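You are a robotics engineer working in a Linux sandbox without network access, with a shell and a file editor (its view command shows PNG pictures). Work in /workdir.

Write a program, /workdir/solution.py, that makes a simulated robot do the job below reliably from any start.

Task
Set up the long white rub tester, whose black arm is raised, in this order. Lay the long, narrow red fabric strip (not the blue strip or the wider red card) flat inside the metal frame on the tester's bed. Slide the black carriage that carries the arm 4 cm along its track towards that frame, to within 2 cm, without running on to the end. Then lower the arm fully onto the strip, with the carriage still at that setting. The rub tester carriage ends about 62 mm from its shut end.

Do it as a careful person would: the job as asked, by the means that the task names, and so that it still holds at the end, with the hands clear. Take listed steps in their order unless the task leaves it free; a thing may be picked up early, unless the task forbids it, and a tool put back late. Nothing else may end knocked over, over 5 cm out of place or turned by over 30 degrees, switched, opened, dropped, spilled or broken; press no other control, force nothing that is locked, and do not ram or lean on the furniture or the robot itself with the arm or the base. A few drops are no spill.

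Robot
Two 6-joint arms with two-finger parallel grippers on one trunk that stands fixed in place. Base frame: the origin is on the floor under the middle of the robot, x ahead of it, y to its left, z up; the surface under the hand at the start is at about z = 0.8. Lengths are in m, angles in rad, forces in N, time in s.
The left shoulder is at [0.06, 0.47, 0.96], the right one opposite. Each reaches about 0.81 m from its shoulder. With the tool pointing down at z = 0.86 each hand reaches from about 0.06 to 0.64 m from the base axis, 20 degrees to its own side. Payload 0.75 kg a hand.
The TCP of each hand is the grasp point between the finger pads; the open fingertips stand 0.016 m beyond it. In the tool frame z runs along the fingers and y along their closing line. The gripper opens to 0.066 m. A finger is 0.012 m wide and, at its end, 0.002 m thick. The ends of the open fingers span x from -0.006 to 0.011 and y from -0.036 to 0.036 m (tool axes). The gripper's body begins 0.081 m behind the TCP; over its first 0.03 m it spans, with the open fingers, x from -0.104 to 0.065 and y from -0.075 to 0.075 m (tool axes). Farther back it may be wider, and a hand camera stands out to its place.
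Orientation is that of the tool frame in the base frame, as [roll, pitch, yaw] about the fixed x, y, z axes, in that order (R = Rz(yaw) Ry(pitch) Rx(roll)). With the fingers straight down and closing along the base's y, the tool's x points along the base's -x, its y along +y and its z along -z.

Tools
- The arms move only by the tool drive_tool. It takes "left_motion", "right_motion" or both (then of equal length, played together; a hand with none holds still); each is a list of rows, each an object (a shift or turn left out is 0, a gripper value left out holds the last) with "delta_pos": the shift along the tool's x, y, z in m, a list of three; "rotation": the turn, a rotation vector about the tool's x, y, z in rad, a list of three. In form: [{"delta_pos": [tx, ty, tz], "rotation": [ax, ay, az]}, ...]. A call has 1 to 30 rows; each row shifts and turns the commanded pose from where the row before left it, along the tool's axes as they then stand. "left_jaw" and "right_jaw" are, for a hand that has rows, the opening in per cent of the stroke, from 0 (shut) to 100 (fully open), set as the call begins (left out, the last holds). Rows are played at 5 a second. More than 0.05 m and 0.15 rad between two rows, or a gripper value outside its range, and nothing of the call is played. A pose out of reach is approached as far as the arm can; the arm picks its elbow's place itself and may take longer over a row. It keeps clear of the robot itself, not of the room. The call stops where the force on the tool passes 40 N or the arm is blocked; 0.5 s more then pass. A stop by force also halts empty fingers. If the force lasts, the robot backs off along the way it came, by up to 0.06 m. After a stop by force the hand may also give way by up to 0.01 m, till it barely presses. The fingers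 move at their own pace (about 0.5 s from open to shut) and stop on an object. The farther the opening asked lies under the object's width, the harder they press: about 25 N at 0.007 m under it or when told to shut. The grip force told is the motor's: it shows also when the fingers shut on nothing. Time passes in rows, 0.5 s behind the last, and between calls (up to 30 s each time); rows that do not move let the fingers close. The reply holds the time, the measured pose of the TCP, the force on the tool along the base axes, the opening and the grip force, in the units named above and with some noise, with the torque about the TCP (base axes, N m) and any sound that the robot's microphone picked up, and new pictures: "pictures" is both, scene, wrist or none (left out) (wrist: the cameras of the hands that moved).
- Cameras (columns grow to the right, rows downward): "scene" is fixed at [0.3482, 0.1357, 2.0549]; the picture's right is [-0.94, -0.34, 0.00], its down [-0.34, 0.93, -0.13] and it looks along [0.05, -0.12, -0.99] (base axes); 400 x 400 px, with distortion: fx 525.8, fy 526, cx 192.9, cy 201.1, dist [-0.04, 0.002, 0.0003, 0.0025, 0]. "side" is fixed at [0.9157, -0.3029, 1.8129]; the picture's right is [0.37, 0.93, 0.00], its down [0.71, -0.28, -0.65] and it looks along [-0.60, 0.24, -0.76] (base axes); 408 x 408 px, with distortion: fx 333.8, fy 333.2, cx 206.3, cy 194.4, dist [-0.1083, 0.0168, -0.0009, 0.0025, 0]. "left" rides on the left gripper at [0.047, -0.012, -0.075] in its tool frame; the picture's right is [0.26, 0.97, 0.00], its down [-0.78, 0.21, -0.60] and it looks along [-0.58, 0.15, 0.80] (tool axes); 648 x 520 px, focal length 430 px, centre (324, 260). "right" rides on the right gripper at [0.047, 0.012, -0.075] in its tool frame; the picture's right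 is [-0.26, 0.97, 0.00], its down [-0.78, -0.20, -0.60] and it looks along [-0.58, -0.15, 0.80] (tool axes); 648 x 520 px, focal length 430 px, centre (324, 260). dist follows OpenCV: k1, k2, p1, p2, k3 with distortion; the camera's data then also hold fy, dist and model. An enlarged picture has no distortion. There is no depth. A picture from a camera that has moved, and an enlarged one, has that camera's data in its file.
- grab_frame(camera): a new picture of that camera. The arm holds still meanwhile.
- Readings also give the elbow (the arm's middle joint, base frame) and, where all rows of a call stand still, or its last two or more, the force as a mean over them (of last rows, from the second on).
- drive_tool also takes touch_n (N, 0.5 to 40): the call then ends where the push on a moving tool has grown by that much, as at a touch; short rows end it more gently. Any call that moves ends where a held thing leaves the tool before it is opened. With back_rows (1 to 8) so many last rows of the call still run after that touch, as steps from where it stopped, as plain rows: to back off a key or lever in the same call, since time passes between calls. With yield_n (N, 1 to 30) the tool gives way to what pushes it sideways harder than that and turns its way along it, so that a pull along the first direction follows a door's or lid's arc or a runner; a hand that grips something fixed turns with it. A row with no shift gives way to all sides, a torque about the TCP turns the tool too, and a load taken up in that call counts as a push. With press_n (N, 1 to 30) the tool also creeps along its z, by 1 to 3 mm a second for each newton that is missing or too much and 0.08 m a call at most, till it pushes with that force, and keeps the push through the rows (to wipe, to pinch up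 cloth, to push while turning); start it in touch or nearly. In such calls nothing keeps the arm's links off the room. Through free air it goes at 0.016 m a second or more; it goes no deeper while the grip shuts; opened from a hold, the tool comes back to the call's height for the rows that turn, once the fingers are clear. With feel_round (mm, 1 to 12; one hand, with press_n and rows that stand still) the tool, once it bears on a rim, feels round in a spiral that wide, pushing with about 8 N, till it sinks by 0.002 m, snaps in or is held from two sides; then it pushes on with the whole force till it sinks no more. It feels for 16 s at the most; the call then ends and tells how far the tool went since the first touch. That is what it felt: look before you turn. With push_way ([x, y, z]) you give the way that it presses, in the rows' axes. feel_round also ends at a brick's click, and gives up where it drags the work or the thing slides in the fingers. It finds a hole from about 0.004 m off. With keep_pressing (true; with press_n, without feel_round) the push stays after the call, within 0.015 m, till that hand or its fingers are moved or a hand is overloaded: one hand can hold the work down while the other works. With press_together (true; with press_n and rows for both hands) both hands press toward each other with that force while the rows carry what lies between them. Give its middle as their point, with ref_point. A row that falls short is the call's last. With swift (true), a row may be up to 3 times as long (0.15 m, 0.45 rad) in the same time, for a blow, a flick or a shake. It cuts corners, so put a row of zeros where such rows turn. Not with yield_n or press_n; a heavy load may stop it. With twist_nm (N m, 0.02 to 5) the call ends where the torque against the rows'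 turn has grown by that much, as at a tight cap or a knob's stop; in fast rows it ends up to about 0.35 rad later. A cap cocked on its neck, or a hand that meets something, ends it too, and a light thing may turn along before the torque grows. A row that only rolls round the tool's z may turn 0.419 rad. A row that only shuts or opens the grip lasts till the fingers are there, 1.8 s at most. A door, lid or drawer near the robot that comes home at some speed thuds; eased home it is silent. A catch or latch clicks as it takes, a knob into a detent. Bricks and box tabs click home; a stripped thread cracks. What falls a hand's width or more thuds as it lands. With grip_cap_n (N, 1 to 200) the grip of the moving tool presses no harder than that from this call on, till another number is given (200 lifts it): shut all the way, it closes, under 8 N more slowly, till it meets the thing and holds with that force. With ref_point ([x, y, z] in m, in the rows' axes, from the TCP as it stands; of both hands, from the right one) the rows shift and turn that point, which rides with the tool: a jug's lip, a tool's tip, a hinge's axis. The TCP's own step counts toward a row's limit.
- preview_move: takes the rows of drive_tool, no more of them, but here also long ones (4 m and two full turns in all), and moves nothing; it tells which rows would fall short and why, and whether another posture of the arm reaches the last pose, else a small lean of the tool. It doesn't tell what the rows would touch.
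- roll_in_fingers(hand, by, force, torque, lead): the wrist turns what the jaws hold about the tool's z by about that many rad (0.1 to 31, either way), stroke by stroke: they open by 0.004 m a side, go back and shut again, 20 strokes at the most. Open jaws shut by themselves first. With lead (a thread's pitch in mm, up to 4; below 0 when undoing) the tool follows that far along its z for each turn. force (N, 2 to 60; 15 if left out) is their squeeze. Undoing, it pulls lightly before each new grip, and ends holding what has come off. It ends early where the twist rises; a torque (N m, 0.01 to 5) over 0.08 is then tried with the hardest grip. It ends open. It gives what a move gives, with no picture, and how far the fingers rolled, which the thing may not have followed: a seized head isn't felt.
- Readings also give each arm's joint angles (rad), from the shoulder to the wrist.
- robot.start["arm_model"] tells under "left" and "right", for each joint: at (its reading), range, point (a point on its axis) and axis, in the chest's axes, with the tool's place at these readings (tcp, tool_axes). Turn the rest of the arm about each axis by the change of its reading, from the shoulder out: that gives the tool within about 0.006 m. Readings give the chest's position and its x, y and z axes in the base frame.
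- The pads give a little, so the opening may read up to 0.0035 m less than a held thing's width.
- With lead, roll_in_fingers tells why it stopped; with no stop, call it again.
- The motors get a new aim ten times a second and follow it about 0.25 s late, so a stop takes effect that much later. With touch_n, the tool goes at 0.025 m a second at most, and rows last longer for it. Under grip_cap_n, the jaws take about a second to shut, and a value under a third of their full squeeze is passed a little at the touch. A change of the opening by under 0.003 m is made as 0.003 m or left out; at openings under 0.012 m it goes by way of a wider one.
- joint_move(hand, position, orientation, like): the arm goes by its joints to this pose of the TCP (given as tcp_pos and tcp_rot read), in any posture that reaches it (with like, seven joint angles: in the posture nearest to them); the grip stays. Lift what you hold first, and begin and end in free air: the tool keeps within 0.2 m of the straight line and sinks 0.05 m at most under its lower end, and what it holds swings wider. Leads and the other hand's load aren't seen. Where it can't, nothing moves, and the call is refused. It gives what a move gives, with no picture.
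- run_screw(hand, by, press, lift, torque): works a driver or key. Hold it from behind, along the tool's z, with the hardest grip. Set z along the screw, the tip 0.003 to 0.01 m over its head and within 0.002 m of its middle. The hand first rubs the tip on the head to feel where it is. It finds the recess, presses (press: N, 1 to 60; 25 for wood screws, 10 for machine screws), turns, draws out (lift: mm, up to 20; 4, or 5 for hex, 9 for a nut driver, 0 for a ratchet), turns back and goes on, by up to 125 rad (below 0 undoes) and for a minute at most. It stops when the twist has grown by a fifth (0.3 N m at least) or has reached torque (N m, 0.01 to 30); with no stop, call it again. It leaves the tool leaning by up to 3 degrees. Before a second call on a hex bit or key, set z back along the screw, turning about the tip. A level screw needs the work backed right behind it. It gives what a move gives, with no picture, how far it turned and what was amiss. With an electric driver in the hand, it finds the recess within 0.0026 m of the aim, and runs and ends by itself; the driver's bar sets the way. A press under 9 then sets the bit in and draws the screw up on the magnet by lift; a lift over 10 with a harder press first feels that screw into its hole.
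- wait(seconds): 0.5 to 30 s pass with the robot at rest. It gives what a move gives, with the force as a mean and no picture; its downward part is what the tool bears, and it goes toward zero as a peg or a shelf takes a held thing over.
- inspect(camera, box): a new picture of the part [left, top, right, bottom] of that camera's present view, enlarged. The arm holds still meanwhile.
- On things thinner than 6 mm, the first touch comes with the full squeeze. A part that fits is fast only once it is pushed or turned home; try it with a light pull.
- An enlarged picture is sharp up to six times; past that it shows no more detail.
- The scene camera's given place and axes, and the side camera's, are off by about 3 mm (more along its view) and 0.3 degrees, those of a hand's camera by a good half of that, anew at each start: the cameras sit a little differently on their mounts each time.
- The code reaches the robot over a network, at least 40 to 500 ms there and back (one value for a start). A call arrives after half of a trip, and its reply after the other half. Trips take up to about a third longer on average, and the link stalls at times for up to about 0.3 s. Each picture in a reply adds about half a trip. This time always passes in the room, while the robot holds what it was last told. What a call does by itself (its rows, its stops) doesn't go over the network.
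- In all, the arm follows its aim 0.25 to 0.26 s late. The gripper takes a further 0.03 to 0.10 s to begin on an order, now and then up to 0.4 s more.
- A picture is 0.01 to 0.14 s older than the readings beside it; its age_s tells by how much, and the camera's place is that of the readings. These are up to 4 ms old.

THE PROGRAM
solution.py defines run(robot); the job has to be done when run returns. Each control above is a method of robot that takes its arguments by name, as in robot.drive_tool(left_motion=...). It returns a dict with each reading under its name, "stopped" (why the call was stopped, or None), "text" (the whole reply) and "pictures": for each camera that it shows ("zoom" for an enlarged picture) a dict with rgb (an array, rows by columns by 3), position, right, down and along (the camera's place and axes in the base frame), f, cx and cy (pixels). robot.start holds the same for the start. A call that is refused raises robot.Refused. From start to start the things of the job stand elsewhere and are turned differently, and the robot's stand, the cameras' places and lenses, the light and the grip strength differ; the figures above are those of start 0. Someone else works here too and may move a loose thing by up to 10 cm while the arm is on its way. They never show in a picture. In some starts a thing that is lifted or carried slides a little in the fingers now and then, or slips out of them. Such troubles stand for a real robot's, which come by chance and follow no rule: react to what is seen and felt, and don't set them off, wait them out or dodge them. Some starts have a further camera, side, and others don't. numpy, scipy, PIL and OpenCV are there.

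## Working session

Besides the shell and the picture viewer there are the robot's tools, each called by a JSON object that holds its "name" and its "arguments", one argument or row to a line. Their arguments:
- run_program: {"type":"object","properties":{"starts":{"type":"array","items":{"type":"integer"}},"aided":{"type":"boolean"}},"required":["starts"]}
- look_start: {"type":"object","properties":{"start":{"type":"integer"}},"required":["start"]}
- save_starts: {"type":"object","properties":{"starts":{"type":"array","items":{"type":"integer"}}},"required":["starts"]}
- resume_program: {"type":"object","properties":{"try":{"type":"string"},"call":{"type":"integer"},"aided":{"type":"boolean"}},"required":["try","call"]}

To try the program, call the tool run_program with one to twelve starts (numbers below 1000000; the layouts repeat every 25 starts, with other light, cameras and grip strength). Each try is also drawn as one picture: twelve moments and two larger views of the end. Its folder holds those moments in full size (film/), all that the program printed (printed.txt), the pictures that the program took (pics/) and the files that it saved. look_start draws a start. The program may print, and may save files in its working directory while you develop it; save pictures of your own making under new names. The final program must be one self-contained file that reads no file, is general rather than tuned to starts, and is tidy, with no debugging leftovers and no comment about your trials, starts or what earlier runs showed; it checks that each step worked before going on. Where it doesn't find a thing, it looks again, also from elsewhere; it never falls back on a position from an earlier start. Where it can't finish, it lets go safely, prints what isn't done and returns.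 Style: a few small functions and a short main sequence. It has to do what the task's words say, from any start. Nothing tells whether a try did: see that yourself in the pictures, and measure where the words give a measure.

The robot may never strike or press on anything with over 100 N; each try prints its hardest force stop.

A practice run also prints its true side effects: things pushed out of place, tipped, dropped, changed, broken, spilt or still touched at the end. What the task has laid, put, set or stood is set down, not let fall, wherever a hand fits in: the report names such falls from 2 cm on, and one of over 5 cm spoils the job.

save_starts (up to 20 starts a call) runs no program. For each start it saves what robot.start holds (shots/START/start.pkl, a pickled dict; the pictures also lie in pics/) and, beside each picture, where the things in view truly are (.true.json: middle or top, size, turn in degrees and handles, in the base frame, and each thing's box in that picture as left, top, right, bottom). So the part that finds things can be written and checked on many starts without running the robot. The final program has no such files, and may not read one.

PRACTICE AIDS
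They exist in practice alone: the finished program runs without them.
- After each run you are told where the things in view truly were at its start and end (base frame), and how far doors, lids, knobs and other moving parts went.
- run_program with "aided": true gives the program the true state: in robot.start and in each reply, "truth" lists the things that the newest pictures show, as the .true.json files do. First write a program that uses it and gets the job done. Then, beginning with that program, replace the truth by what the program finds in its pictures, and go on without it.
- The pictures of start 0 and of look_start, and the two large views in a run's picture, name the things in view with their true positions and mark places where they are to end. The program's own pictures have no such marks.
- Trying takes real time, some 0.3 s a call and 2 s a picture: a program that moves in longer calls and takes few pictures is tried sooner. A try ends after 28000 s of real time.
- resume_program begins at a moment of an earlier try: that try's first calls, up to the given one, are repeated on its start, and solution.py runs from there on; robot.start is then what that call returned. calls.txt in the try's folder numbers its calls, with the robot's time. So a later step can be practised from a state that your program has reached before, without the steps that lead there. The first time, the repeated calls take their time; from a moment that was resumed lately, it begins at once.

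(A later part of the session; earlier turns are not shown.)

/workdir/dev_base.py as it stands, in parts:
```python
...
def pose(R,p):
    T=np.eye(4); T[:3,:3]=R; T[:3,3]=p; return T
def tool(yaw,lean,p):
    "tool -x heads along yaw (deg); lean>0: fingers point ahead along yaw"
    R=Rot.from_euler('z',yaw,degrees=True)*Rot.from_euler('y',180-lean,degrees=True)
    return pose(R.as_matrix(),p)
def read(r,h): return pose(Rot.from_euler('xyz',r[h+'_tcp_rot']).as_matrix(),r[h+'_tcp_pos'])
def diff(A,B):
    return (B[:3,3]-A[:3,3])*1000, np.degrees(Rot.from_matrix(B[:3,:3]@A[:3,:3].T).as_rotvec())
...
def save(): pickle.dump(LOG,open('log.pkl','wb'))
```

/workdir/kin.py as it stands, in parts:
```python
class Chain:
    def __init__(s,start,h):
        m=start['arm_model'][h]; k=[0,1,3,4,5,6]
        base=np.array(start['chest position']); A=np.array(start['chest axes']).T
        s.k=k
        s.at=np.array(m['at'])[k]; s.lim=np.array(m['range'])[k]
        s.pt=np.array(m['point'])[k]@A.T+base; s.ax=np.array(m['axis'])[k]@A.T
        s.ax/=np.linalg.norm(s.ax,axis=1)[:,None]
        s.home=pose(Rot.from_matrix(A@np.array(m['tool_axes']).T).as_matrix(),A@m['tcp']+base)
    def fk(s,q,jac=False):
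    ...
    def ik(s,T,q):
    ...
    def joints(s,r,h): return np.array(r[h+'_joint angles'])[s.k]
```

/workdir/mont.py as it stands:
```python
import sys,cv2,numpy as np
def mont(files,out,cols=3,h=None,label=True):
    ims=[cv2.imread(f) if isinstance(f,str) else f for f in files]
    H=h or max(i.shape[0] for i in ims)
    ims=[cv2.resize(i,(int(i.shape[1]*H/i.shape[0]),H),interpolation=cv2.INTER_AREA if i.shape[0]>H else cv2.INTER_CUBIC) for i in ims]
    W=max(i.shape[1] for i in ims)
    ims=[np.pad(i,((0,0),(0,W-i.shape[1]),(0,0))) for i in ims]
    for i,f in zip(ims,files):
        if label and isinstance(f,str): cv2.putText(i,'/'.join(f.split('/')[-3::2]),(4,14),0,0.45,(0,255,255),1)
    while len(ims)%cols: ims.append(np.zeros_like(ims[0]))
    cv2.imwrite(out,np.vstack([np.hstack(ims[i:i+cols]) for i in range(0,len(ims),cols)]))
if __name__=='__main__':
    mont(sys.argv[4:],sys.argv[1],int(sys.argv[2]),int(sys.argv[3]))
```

View /workdir/v/a.png

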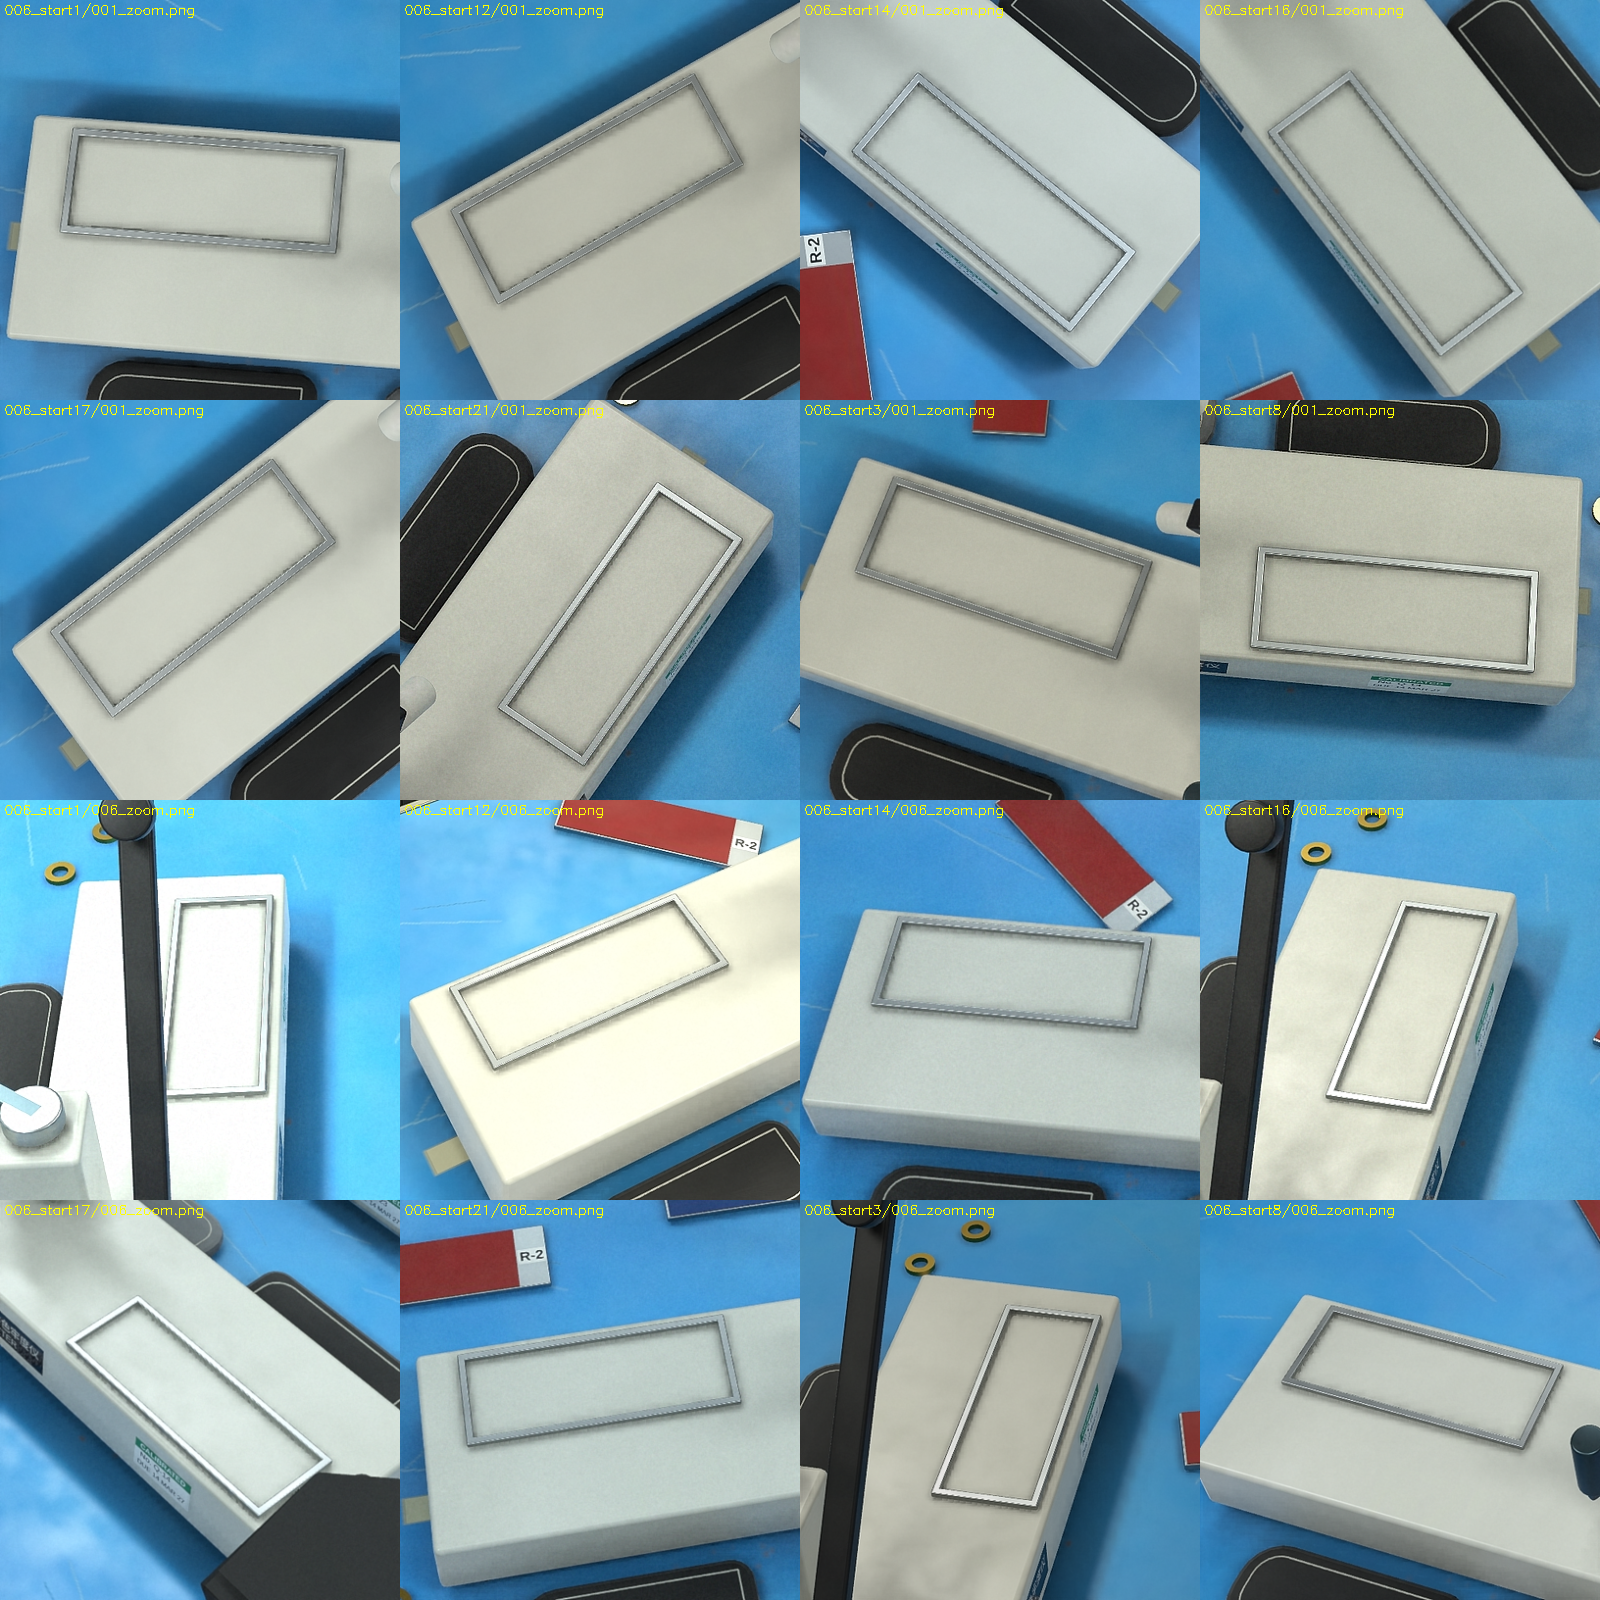

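View /workdir/v/b.png

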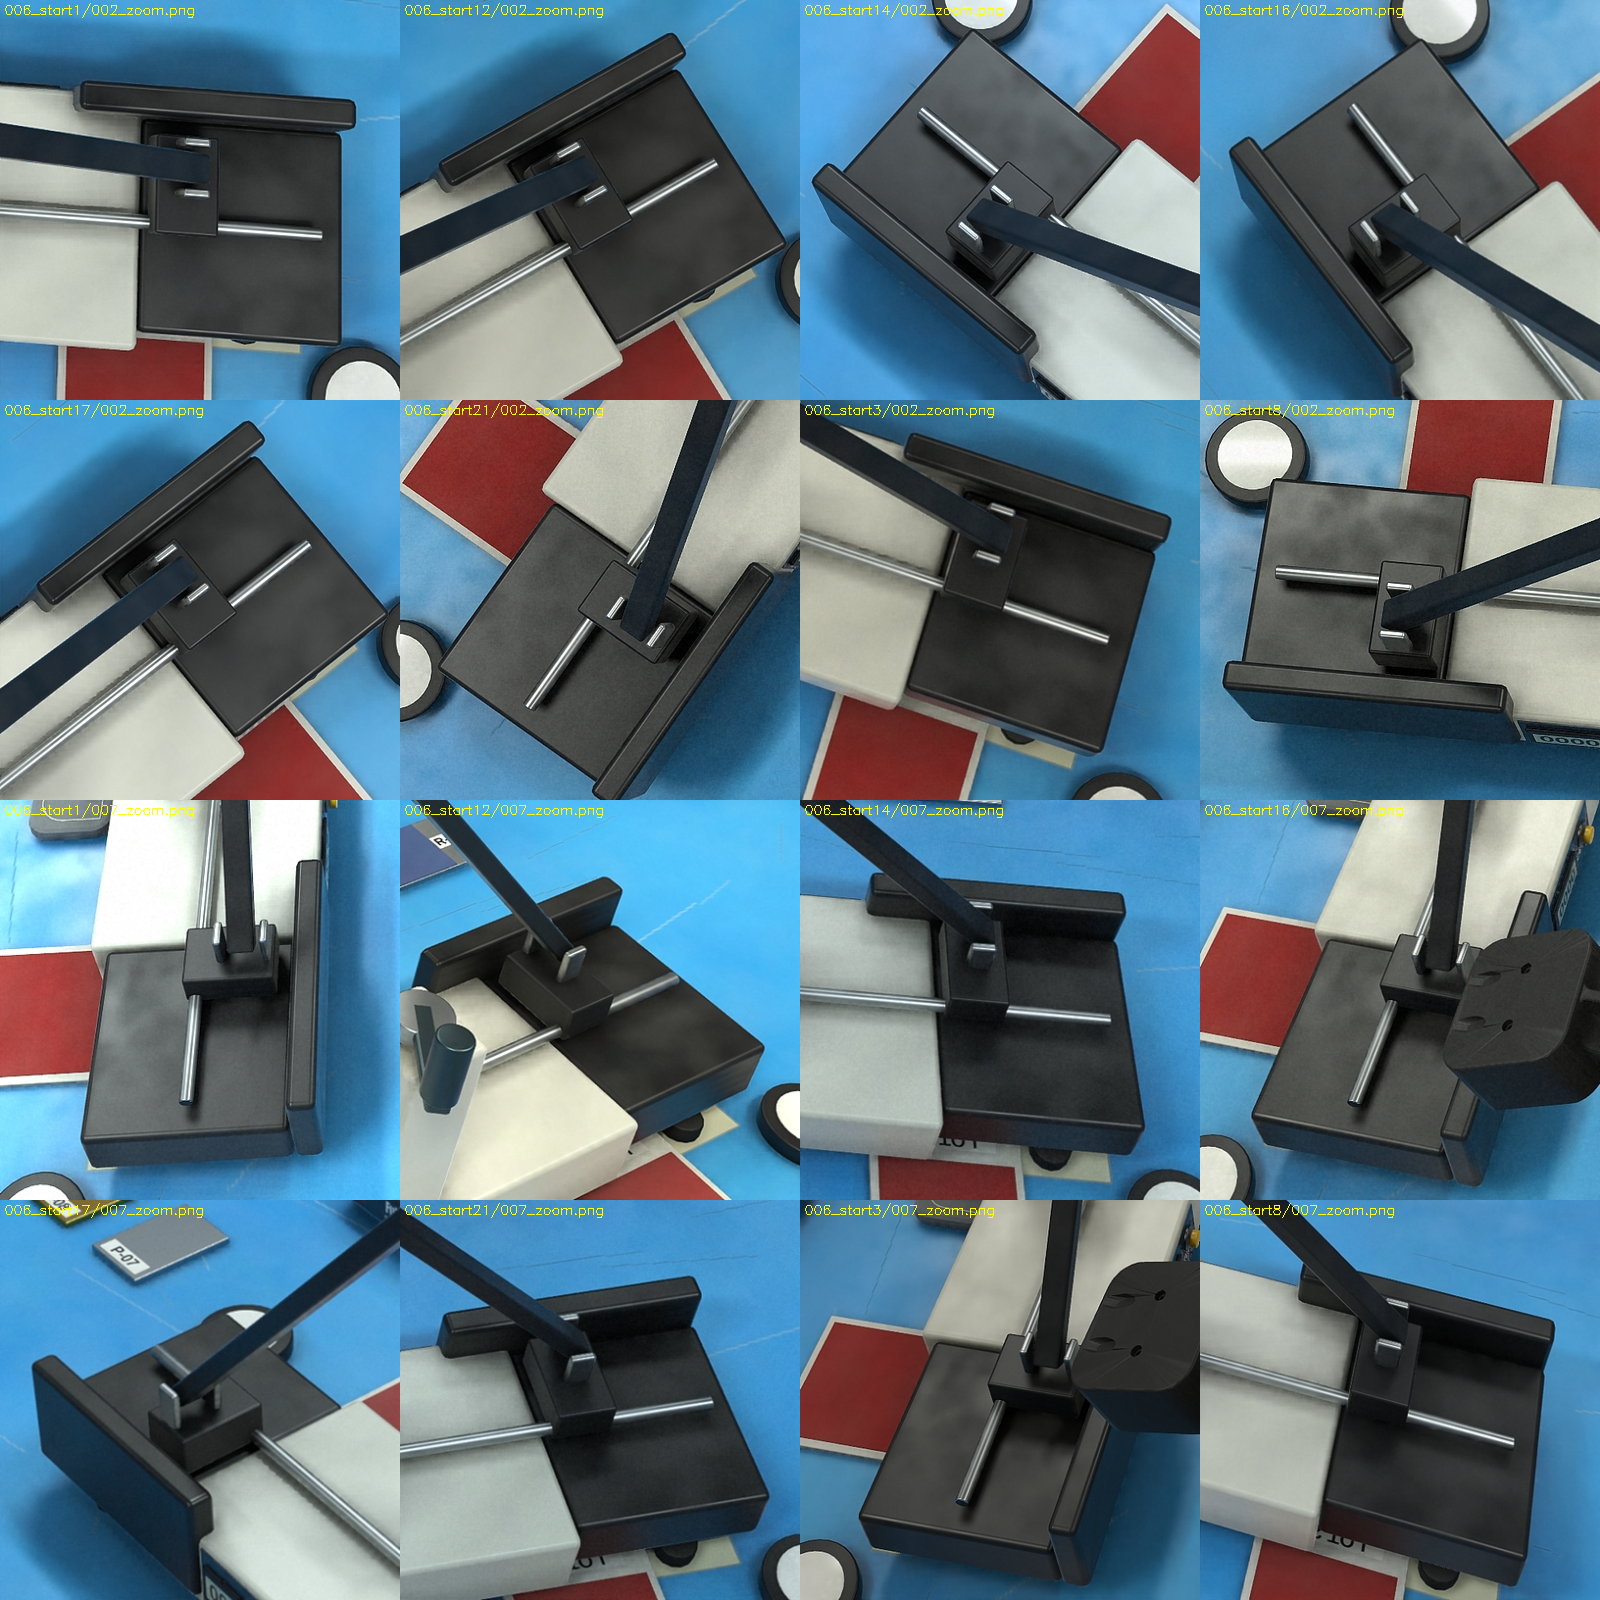

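```bash
cd /workdir; cat > dv.py <<'E'
exec(open('/workdir/dev_base.py').read()); exec(open('/workdir/kin.py').read())
import json,glob,sys
from mont import mont
def project(p,P):
    d=np.asarray(P,float)-p['position']; z=d@p['along']; x=(d@p['right'])/z; y=(d@p['down'])/z
    if 'dist' in p:
        k1,k2,p1,p2,k3=p['dist']; r=x*x+y*y; k=1+r*(k1+r*(k2+r*k3))
        x,y=x*k+2*p1*x*y+p2*(r+2*x*x),y*k+p1*(r+2*y*y)+2*p2*x*y
    return np.stack([p['cx']+p['f']*x,p['cy']+p.get('fy',p['f'])*y],-1)
def rect(p,o,u,v,us,vs):
    P=np.array(o)+us[None,:,None]*np.array(u)+vs[:,None,None]*np.array(v)
    m=project(p,P).astype(np.float32)
    return cv2.remap(p['rgb'],m[...,0],m[...,1],cv2.INTER_LINEAR)
def gridded(p,o,u,v,ur,vr,res,step=0.01):
    us=np.arange(*ur,res); vs=np.arange(*vr,res)
    im=rect(p,o,u,v,us,vs)[...,::-1].copy(); ov=im.copy()
    for a in np.arange(np.ceil(ur[0]/step),ur[1]/step):
        x=int(round((a*step-ur[0])/res)); cv2.line(ov,(x,0),(x,len(vs)),(0,255,0),1)
        if a%2==0: cv2.putText(im,'%d'%round(a*step*1000),(x+1,10),0,0.35,(0,0,255),1);cv2.putText(ov,'%d'%round(a*step*1000),(x+1,10),0,0.35,(0,0,255),1)
    for a in np.arange(np.ceil(vr[0]/step),vr[1]/step):
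        y=int(round((a*step-vr[0])/res)); cv2.line(ov,(0,y),(len(us),y),(0,255,0),1)
        if a%2==0: cv2.putText(im,'%d'%round(a*step*1000),(0,y-1),0,0.35,(0,0,255),1);cv2.putText(ov,'%d'%round(a*step*1000),(0,y-1),0,0.35,(0,0,255),1)
    return cv2.addWeighted(im,0.75,ov,0.25,0)
def loadpic(f):
    p=json.load(open(f.replace('.png','.json')))
    p={k:(np.array(v) if isinstance(v,list) else v) for k,v in p.items()}
    p['rgb']=cv2.imread(f)[...,::-1].copy(); return p
E
python3 - <<'E'
exec(open('dv.py').read())
ims=[]
for n in (17,21):
    p=loadpic(f'runs/006_start{n}/pics/001_zoom.png')
    ims.append(gridded(p,[0.55,-0.135,0.864],[0,1,0],[1,0,0],(-0.13,0.13),(-0.06,0.11),0.00033))
for n in (1,8):
    p=loadpic(f'runs/006_start{n}/pics/002_zoom.png')
    ims.append(gridded(p,[0.55,-0.135,0.87],[0,1,0],[1,0,0],(0.27,0.53),(-0.06,0.11),0.00033))
for n in (14,21):
    p=loadpic(f'runs/006_start{n}/pics/008_zoom.png')
    ims.append(gridded(p,[0.55,0.271,0.904],[0,-np.cos(np.radians(49.2)),np.sin(np.radians(49.2))],[0,-np.sin(np.radians(49.2)),-np.cos(np.radians(49.2))],(0.2,0.46),(-0.08,0.09),0.00033))
mont(ims,'v/a.png',2)
E
```

```text
(no output)
```

View /workdir/v/a.png

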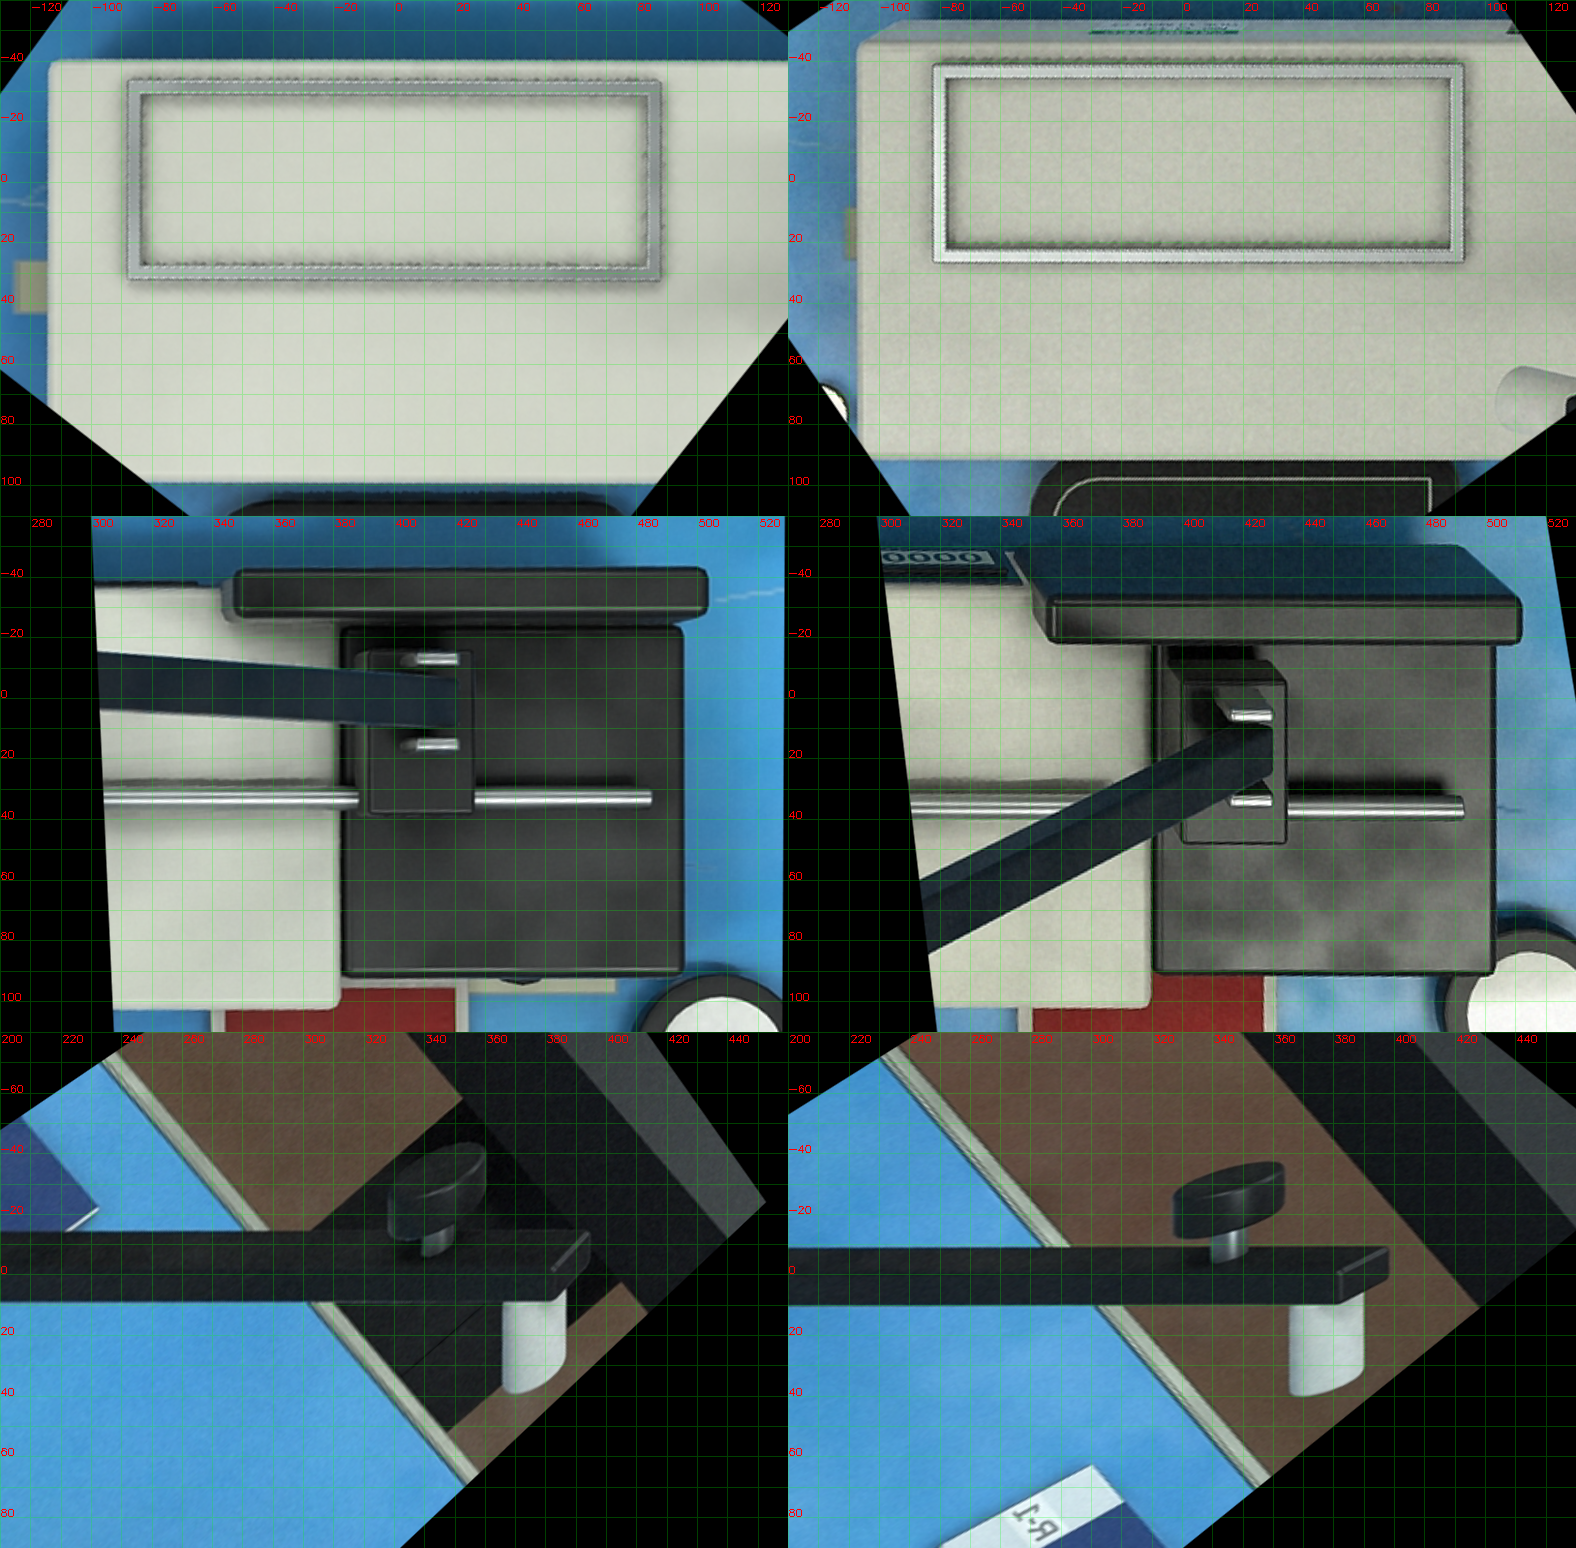

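```bash
cd /workdir; cat >> dv.py <<'E'
def boxedges(lo,hi):
    c=[np.array([[lo[0],hi[0]][i>>2&1],[lo[1],hi[1]][i>>1&1],[lo[2],hi[2]][i&1]]) for i in range(8)]
    return [(c[i],c[i|b]) for i in range(8) for b in (1,2,4) if not i&b]
def draw(im,p,segs,T=np.eye(4),col=(0,0,255),k=1):
    for a,b in segs:
        P=np.linspace(a,b,40)@T[:3,:3].T+T[:3,3]
        P=P[(P-p['position'])@p['along']>0.02]
        if len(P)>1: cv2.polylines(im,[np.int32(((project(p,P)+0.5)*k-0.5)*16)],False,col,1,cv2.LINE_AA,4)
    return im
# tester frame here: x = base x, y = base y, origin frame centre on bed
TM=boxedges([-.028,-.083,0.003],[.028,.083,0.003])+boxedges([-.033,-.088,0.003],[.033,.088,0.003])+boxedges([-.04,-.113,-.05],[.1,.382,0])+boxedges([-.018,.389,.004],[.034,.423,.028])+[(np.array([.032,.25,.008]),np.array([.032,.484,.008]))]
E
python3 - <<'E'
exec(open('dv.py').read())
ims=[]
for f in ('003_right','009_right','039_right','040_right','045_left','049_left'):
    p=loadpic(f'runs/005_start0/pics/{f}.png')
    ims.append(draw(p['rgb'][...,::-1].copy(),p,TM,pose(np.eye(3),[0.55,-0.135,0.862])))
mont(ims,'v/a.png',3)
E
```

```text
(no output)
```

View /workdir/v/a.png

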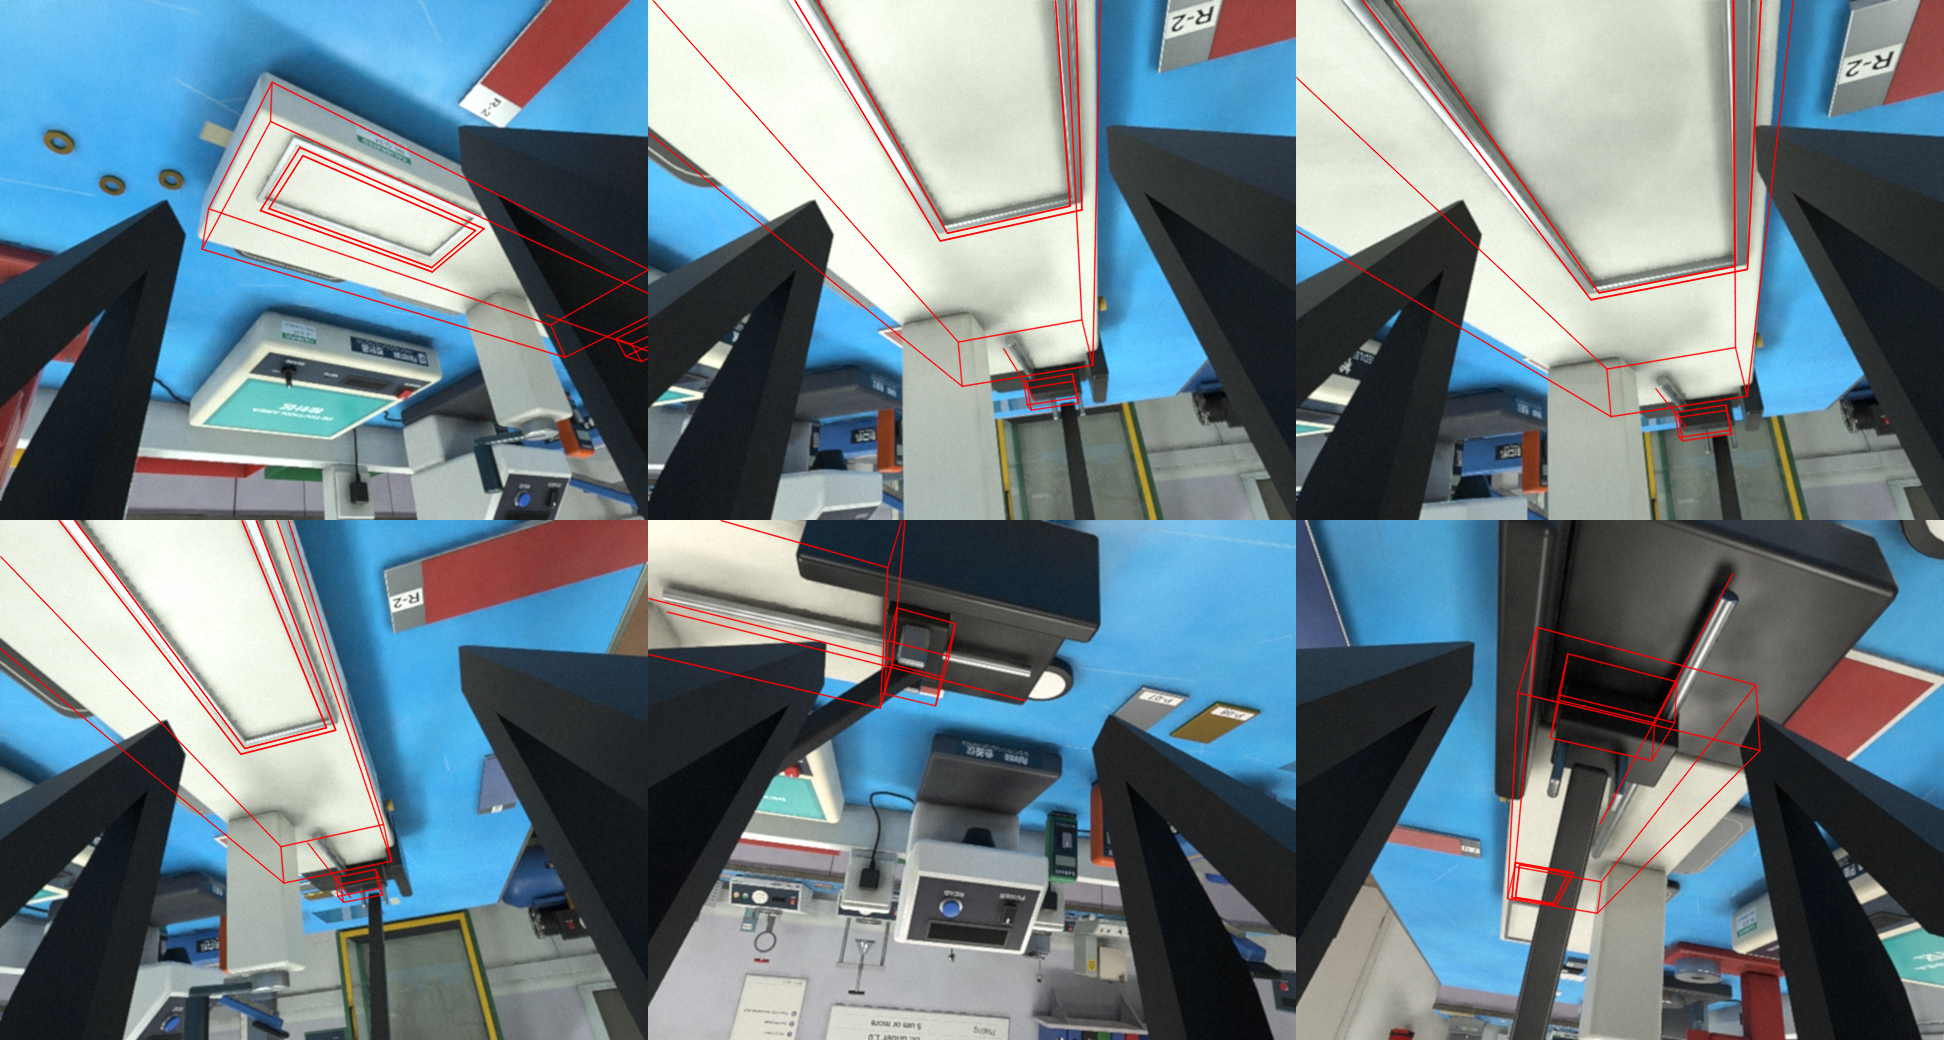

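```bash
cd /workdir; cat > servo.py <<'E'
class Servo(Arm):
    def __init__(s,robot,h):
        super().__init__(robot,h)
        s.ch=Chain(robot.start,h); s.q=s.ch.joints(s.r,h); s.qc=s.q.copy()
        s.lag=np.radians([[0.12,1.2,0.3,0.1,-0.2,0.2],[-0.12,0.0,-0.6,-0.1,0.5,-0.2]])
    def go(s,T,**k):
        r=super().go(T,**k)
        q=s.ch.ik(s.T,s.ch.joints(r,s.h))
        s.q=q if q is not None else s.ch.joints(r,s.h)
        qc=s.ch.ik(T,s.q); s.qc=qc if qc is not None else s.q
        return r
    def step(s,T,**k):
        q=s.ch.ik(T,s.q); d=q-s.q
        moving=np.abs(d)>np.radians([0.04,0.04,0.06,0.15,0.15,0.2])
        way=(d>0).astype(int); j=np.arange(6)
        qc=np.where(moving,q-s.lag[way,j],s.qc)
        s.go(s.ch.fk(qc),**k)
        s.lag[way[moving],j[moving]]=(s.q-s.qc)[moving]
        e=diff(T,s.T)
        print('     d',np.round(np.degrees(d),2),'left',np.round(np.degrees(q-s.q),2),'lag',np.round(np.degrees(s.q-s.qc),2),'miss',np.round(e[0],1),np.round(e[1],1))
        return e
    def settle(s,T,tol=1.0,n=5,**k):
        for i in range(n):
            e=s.step(T,still=2,**k)
            if np.linalg.norm(e[0])<tol and np.linalg.norm(e[1])<0.5: break
def tip(yaw,lean,p):
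    T=tool(yaw,lean,p); T[:3,3]-=0.016*T[:3,2]; return T
def show(r):
    tr=r.get('truth') or []
    tr=tr['things'] if isinstance(tr,dict) else tr
    print('   TRUTH',[(t['name'],t.get('now'),t.get('centre')) for t in tr if t['name'] in('rub tester carriage','rub tester arm')], [l for l in r['text'].split('\n') if 'sound' in l or 'hear' in l])
E
cat > exp.py <<'E'
def run(robot):
    R=Servo(robot,'right'); L=Servo(robot,'left')
    R.go(tool(90,25,[0.5,-0.2,1.0]))
    R.settle(tool(90,25,[0.55,-0.135,0.92]))
    R.settle(tool(90,25,[0.553,-0.137,0.90]))
    R.settle(tool(90,25,[0.550,-0.134,0.895]))
    R.settle(tool(91,24,[0.548,-0.136,0.897]))
    R.go(tool(60,25,[0.4,-0.3,1.05]))
    L.go(tip(-90,35,[0.555,0.36,0.96]),jaw=0,pic='wrist')
    L.settle(tip(-90,35,[0.555,0.32,0.90]),pic='wrist')
    L.settle(tip(-90,35,[0.555,0.31,0.882]),pic='wrist')
    for y in np.arange(0.30,0.24,-0.01):
        L.step(tip(-90,35,[0.555,y,0.882]),step=0.005,still=2,pic='both'); show(L.r)
    L.go(tip(-90,35,[0.555,0.33,0.93]),pic='both'); show(L.r)
    save()
E
cat dev_base.py kin.py servo.py exp.py > solution.py
```

```text
(no output)
```

{"name": "run_program", "arguments": {
  "starts": [0],
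  "aided": true
}}

```text
start 0: the program ran to its end; ended at 74 s after 39 calls; force stops 0; side effects: none; picture: runs/007_start0/film.png
truly, at the start (base frame, m): rub specimen middle [0.39, -0.074, 0.803], turned 0.0 degrees; rub tester bed top [0.55, -0.135, 0.862], turned -90.0 degrees; rub tester carriage middle [0.558, 0.271, 0.878], slid to 0.0216 (shut 0.0, open 0.102); rub tester arm middle [0.55, 0.132, 1.066], turned to 49.2 degrees (shut -1.0, open 50.0); rub specimen middle [0.37, 0.238, 0.803], turned 90.0 degrees
truly, at the end (base frame, m): rub specimen middle [0.39, -0.074, 0.803], turned 0.0 degrees; rub tester bed top [0.55, -0.135, 0.862], turned -90.0 degrees; rub tester carriage middle [0.558, 0.227, 0.878], slid to 0.0651 (shut 0.0, open 0.102); rub tester arm middle [0.55, 0.088, 1.066], turned to 49.2 degrees (shut -1.0, open 50.0); calibration tile middle [0.67, 0.39, 0.806], turned 90.0 degrees; shade card middle [0.68, 0.26, 0.802], turned -90.0 degrees; rub tester counter zero button middle [0.503, 0.139, 0.843], slid to -0.0 (shut 0.0, open 0.003); rub specimen middle [0.37, 0.238, 0.803], turned 90.0 degrees; plated coupon middle [0.69, 0.51, 0.802], turned -90.0 degrees; rub tester crank middle [0.646, 0.088, 1.008], turned to 107.2 degrees (shut 0.0, open 360.0); rub tester middle [0.577, 0.057, 0.895], turned -90.0 degrees; plated coupon middle [0.69, 0.59, 0.802], turned -90.0 degrees; shoulder pad middle [0.69, 0.063, 0.806]; colour meter read button middle [0.877, 0.36, 1.006], slid to -0.0 (shut 0.0, open 0.003); brass eyelet middle [0.65, -0.28, 0.802], turned 90.0 degrees; colour meter power switch middle [0.875, 0.432, 1.005], turned to -7.0 degrees (shut -7.0, open 7.0)
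truly, parts that move: rub tester carriage slides from 0 (shut) to 102 (open) mm: 21.6 at the start, 21.6 to 65.3 on the way, 65.1 at the end; rub tester arm turns from -1 (shut) to 50 (open) degrees: 49.2 at the start, 49.2 to 49.2 on the way, 49.2 at the end; rub tester crank turns from 0 (shut) to 360 (open) degrees: 55.1 at the start, 55.1 to 107.2 on the way, 107.2 at the end; needle detector sense dial turns from 0 (shut) to 60 (open) degrees: 0 at the start, 0 to 0 on the way, 0 at the end; eyelet press ram slides from 0 (shut) to 42 (open) mm: -0 at the start, -0 to -0 on the way, -0 at the end; needle detector power switch turns from -7 (shut) to 7 (open) degrees: -7 at the start, -7 to -7 on the way, -7 at the end; rub tester counter zero button slides from 0 (shut) to 3 (open) mm: -0 at the start, -0 to -0 on the way, -0 at the end; colour meter read button slides from 0 (shut) to 3 (open) mm: -0 at the start, -0 to -0 on the way, -0 at the end
None
     d [ 1.23  0.04 -0.26  0.1  -0.71  0.76] left [-0.09  0.05 -0.03  0.09  0.2  -0.04] lag [-0.15  0.24  0.13 -0.48  0.49  0.18] miss [ 0.3 -0.5  0.1] [ 0.1 -0.2  0. ]
   TRUTH [('rub tester carriage', 0.0216, [0.558, 0.271, 0.878]), ('rub tester arm', 49.2, [0.55, 0.132, 1.066])] []
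 left t 61.9 cmd [0.5574 0.2965 0.899 ] err [ 0.   4.9 -1.2] [0.7 0.3 0.3] F [-12.7, 4.4, 1.4] w 0.0 19.6 None
     d [ 1.05  0.25 -0.38  0.15 -0.33  0.97] left [ 0.18  0.27  0.17  0.26  0.26 -0.3 ] lag [-0.33 -0.01 -0.04 -0.83  0.23  0.48] miss [2.4 2.2 2.7] [ 0.2 -0.5  0.5]
   TRUTH [('rub tester carriage', 0.0226, [0.558, 0.27, 0.878]), ('rub tester arm', 49.2, [0.55, 0.131, 1.066])] []
 left t 64.3 cmd [0.5549 0.2843 0.8963] err [-0.1  5.8 -1.4] [ 0.8  0.  -0. ] F [-12.2, 5.0, 2.3] w 0.0 19.5 None
     d [ 1.32  0.5  -0.25  0.3  -0.24  0.73] left [ 0.07  0.08 -0.13  0.1   0.05  0.46] lag [-0.4  -0.09  0.1  -0.93  0.18  0.01] miss [-0.2  0.9 -0.2] [ 0.1 -0.3 -0.3]
   TRUTH [('rub tester carriage', 0.034, [0.558, 0.258, 0.878]), ('rub tester arm', 49.2, [0.55, 0.12, 1.066])] []
 left t 66.6 cmd [0.5549 0.2736 0.8963] err [-0.2  6.6 -2.4] [0.8 0.3 0. ] F [-15.3, 4.7, 0.5] w 0.0 19.6 None
     d [ 1.2   0.35 -0.62  0.12 -0.42  1.51] left [ 0.09 -0.14  0.05  0.12 -0.18 -0.07] lag [-0.48  0.05  0.05 -0.93  0.36  0.09] miss [-0.3  1.  -1.2] [0.1 0.3 0. ]
   TRUTH [('rub tester carriage', 0.0438, [0.558, 0.249, 0.878]), ('rub tester arm', 49.2, [0.55, 0.11, 1.066])] []
 left t 68.9 cmd [0.555  0.2629 0.8973] err [-0.3  5.8 -2.3] [0.7 0.6 0. ] F [-14.8, 6.4, 0.6] w 0.0 20.0 None
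     d [ 1.22  0.17 -0.51  0.12 -0.63  0.99] left [-0.04 -0.15  0.24  0.04 -0.32 -0.25] lag [-0.45  0.2  -0.19 -0.85  0.68  0.34] miss [-0.3 -0.5 -0.1] [-0.   0.3 -0. ]
   TRUTH [('rub tester carriage', 0.0553, [0.558, 0.237, 0.878]), ('rub tester arm', 49.2, [0.55, 0.098, 1.066])] []
 left t 71.0 cmd [0.5552 0.2534 0.8974] err [-1.   5.2 -1.8] [0.7 0.8 0.1] F [-13.8, 4.8, 1.8] w 0.0 19.5 None
     d [ 1.08  0.2  -0.39  0.02 -0.74  0.84] left [-0.07  0.1  -0.08 -0.   -0.07 -0.22] lag [-0.38  0.1  -0.11 -0.83  0.75  0.55] miss [-0.8 -0.6  0.5] [-0.   0.2  0.1]
   TRUTH [('rub tester carriage', 0.0653, [0.558, 0.227, 0.878]), ('rub tester arm', 49.2, [0.55, 0.088, 1.066])] []
 left t 73.1 cmd [0.555  0.3392 0.9431] err [ -1.6  -1.3 -20.4] [0.2 2.4 0.1] F [1.4, -0.4, -7.4] w 0.0 19.9 None
   TRUTH [('rub tester carriage', 0.0651, [0.558, 0.227, 0.878]), ('rub tester arm', 49.2, [0.55, 0.088, 1.066])] []
```

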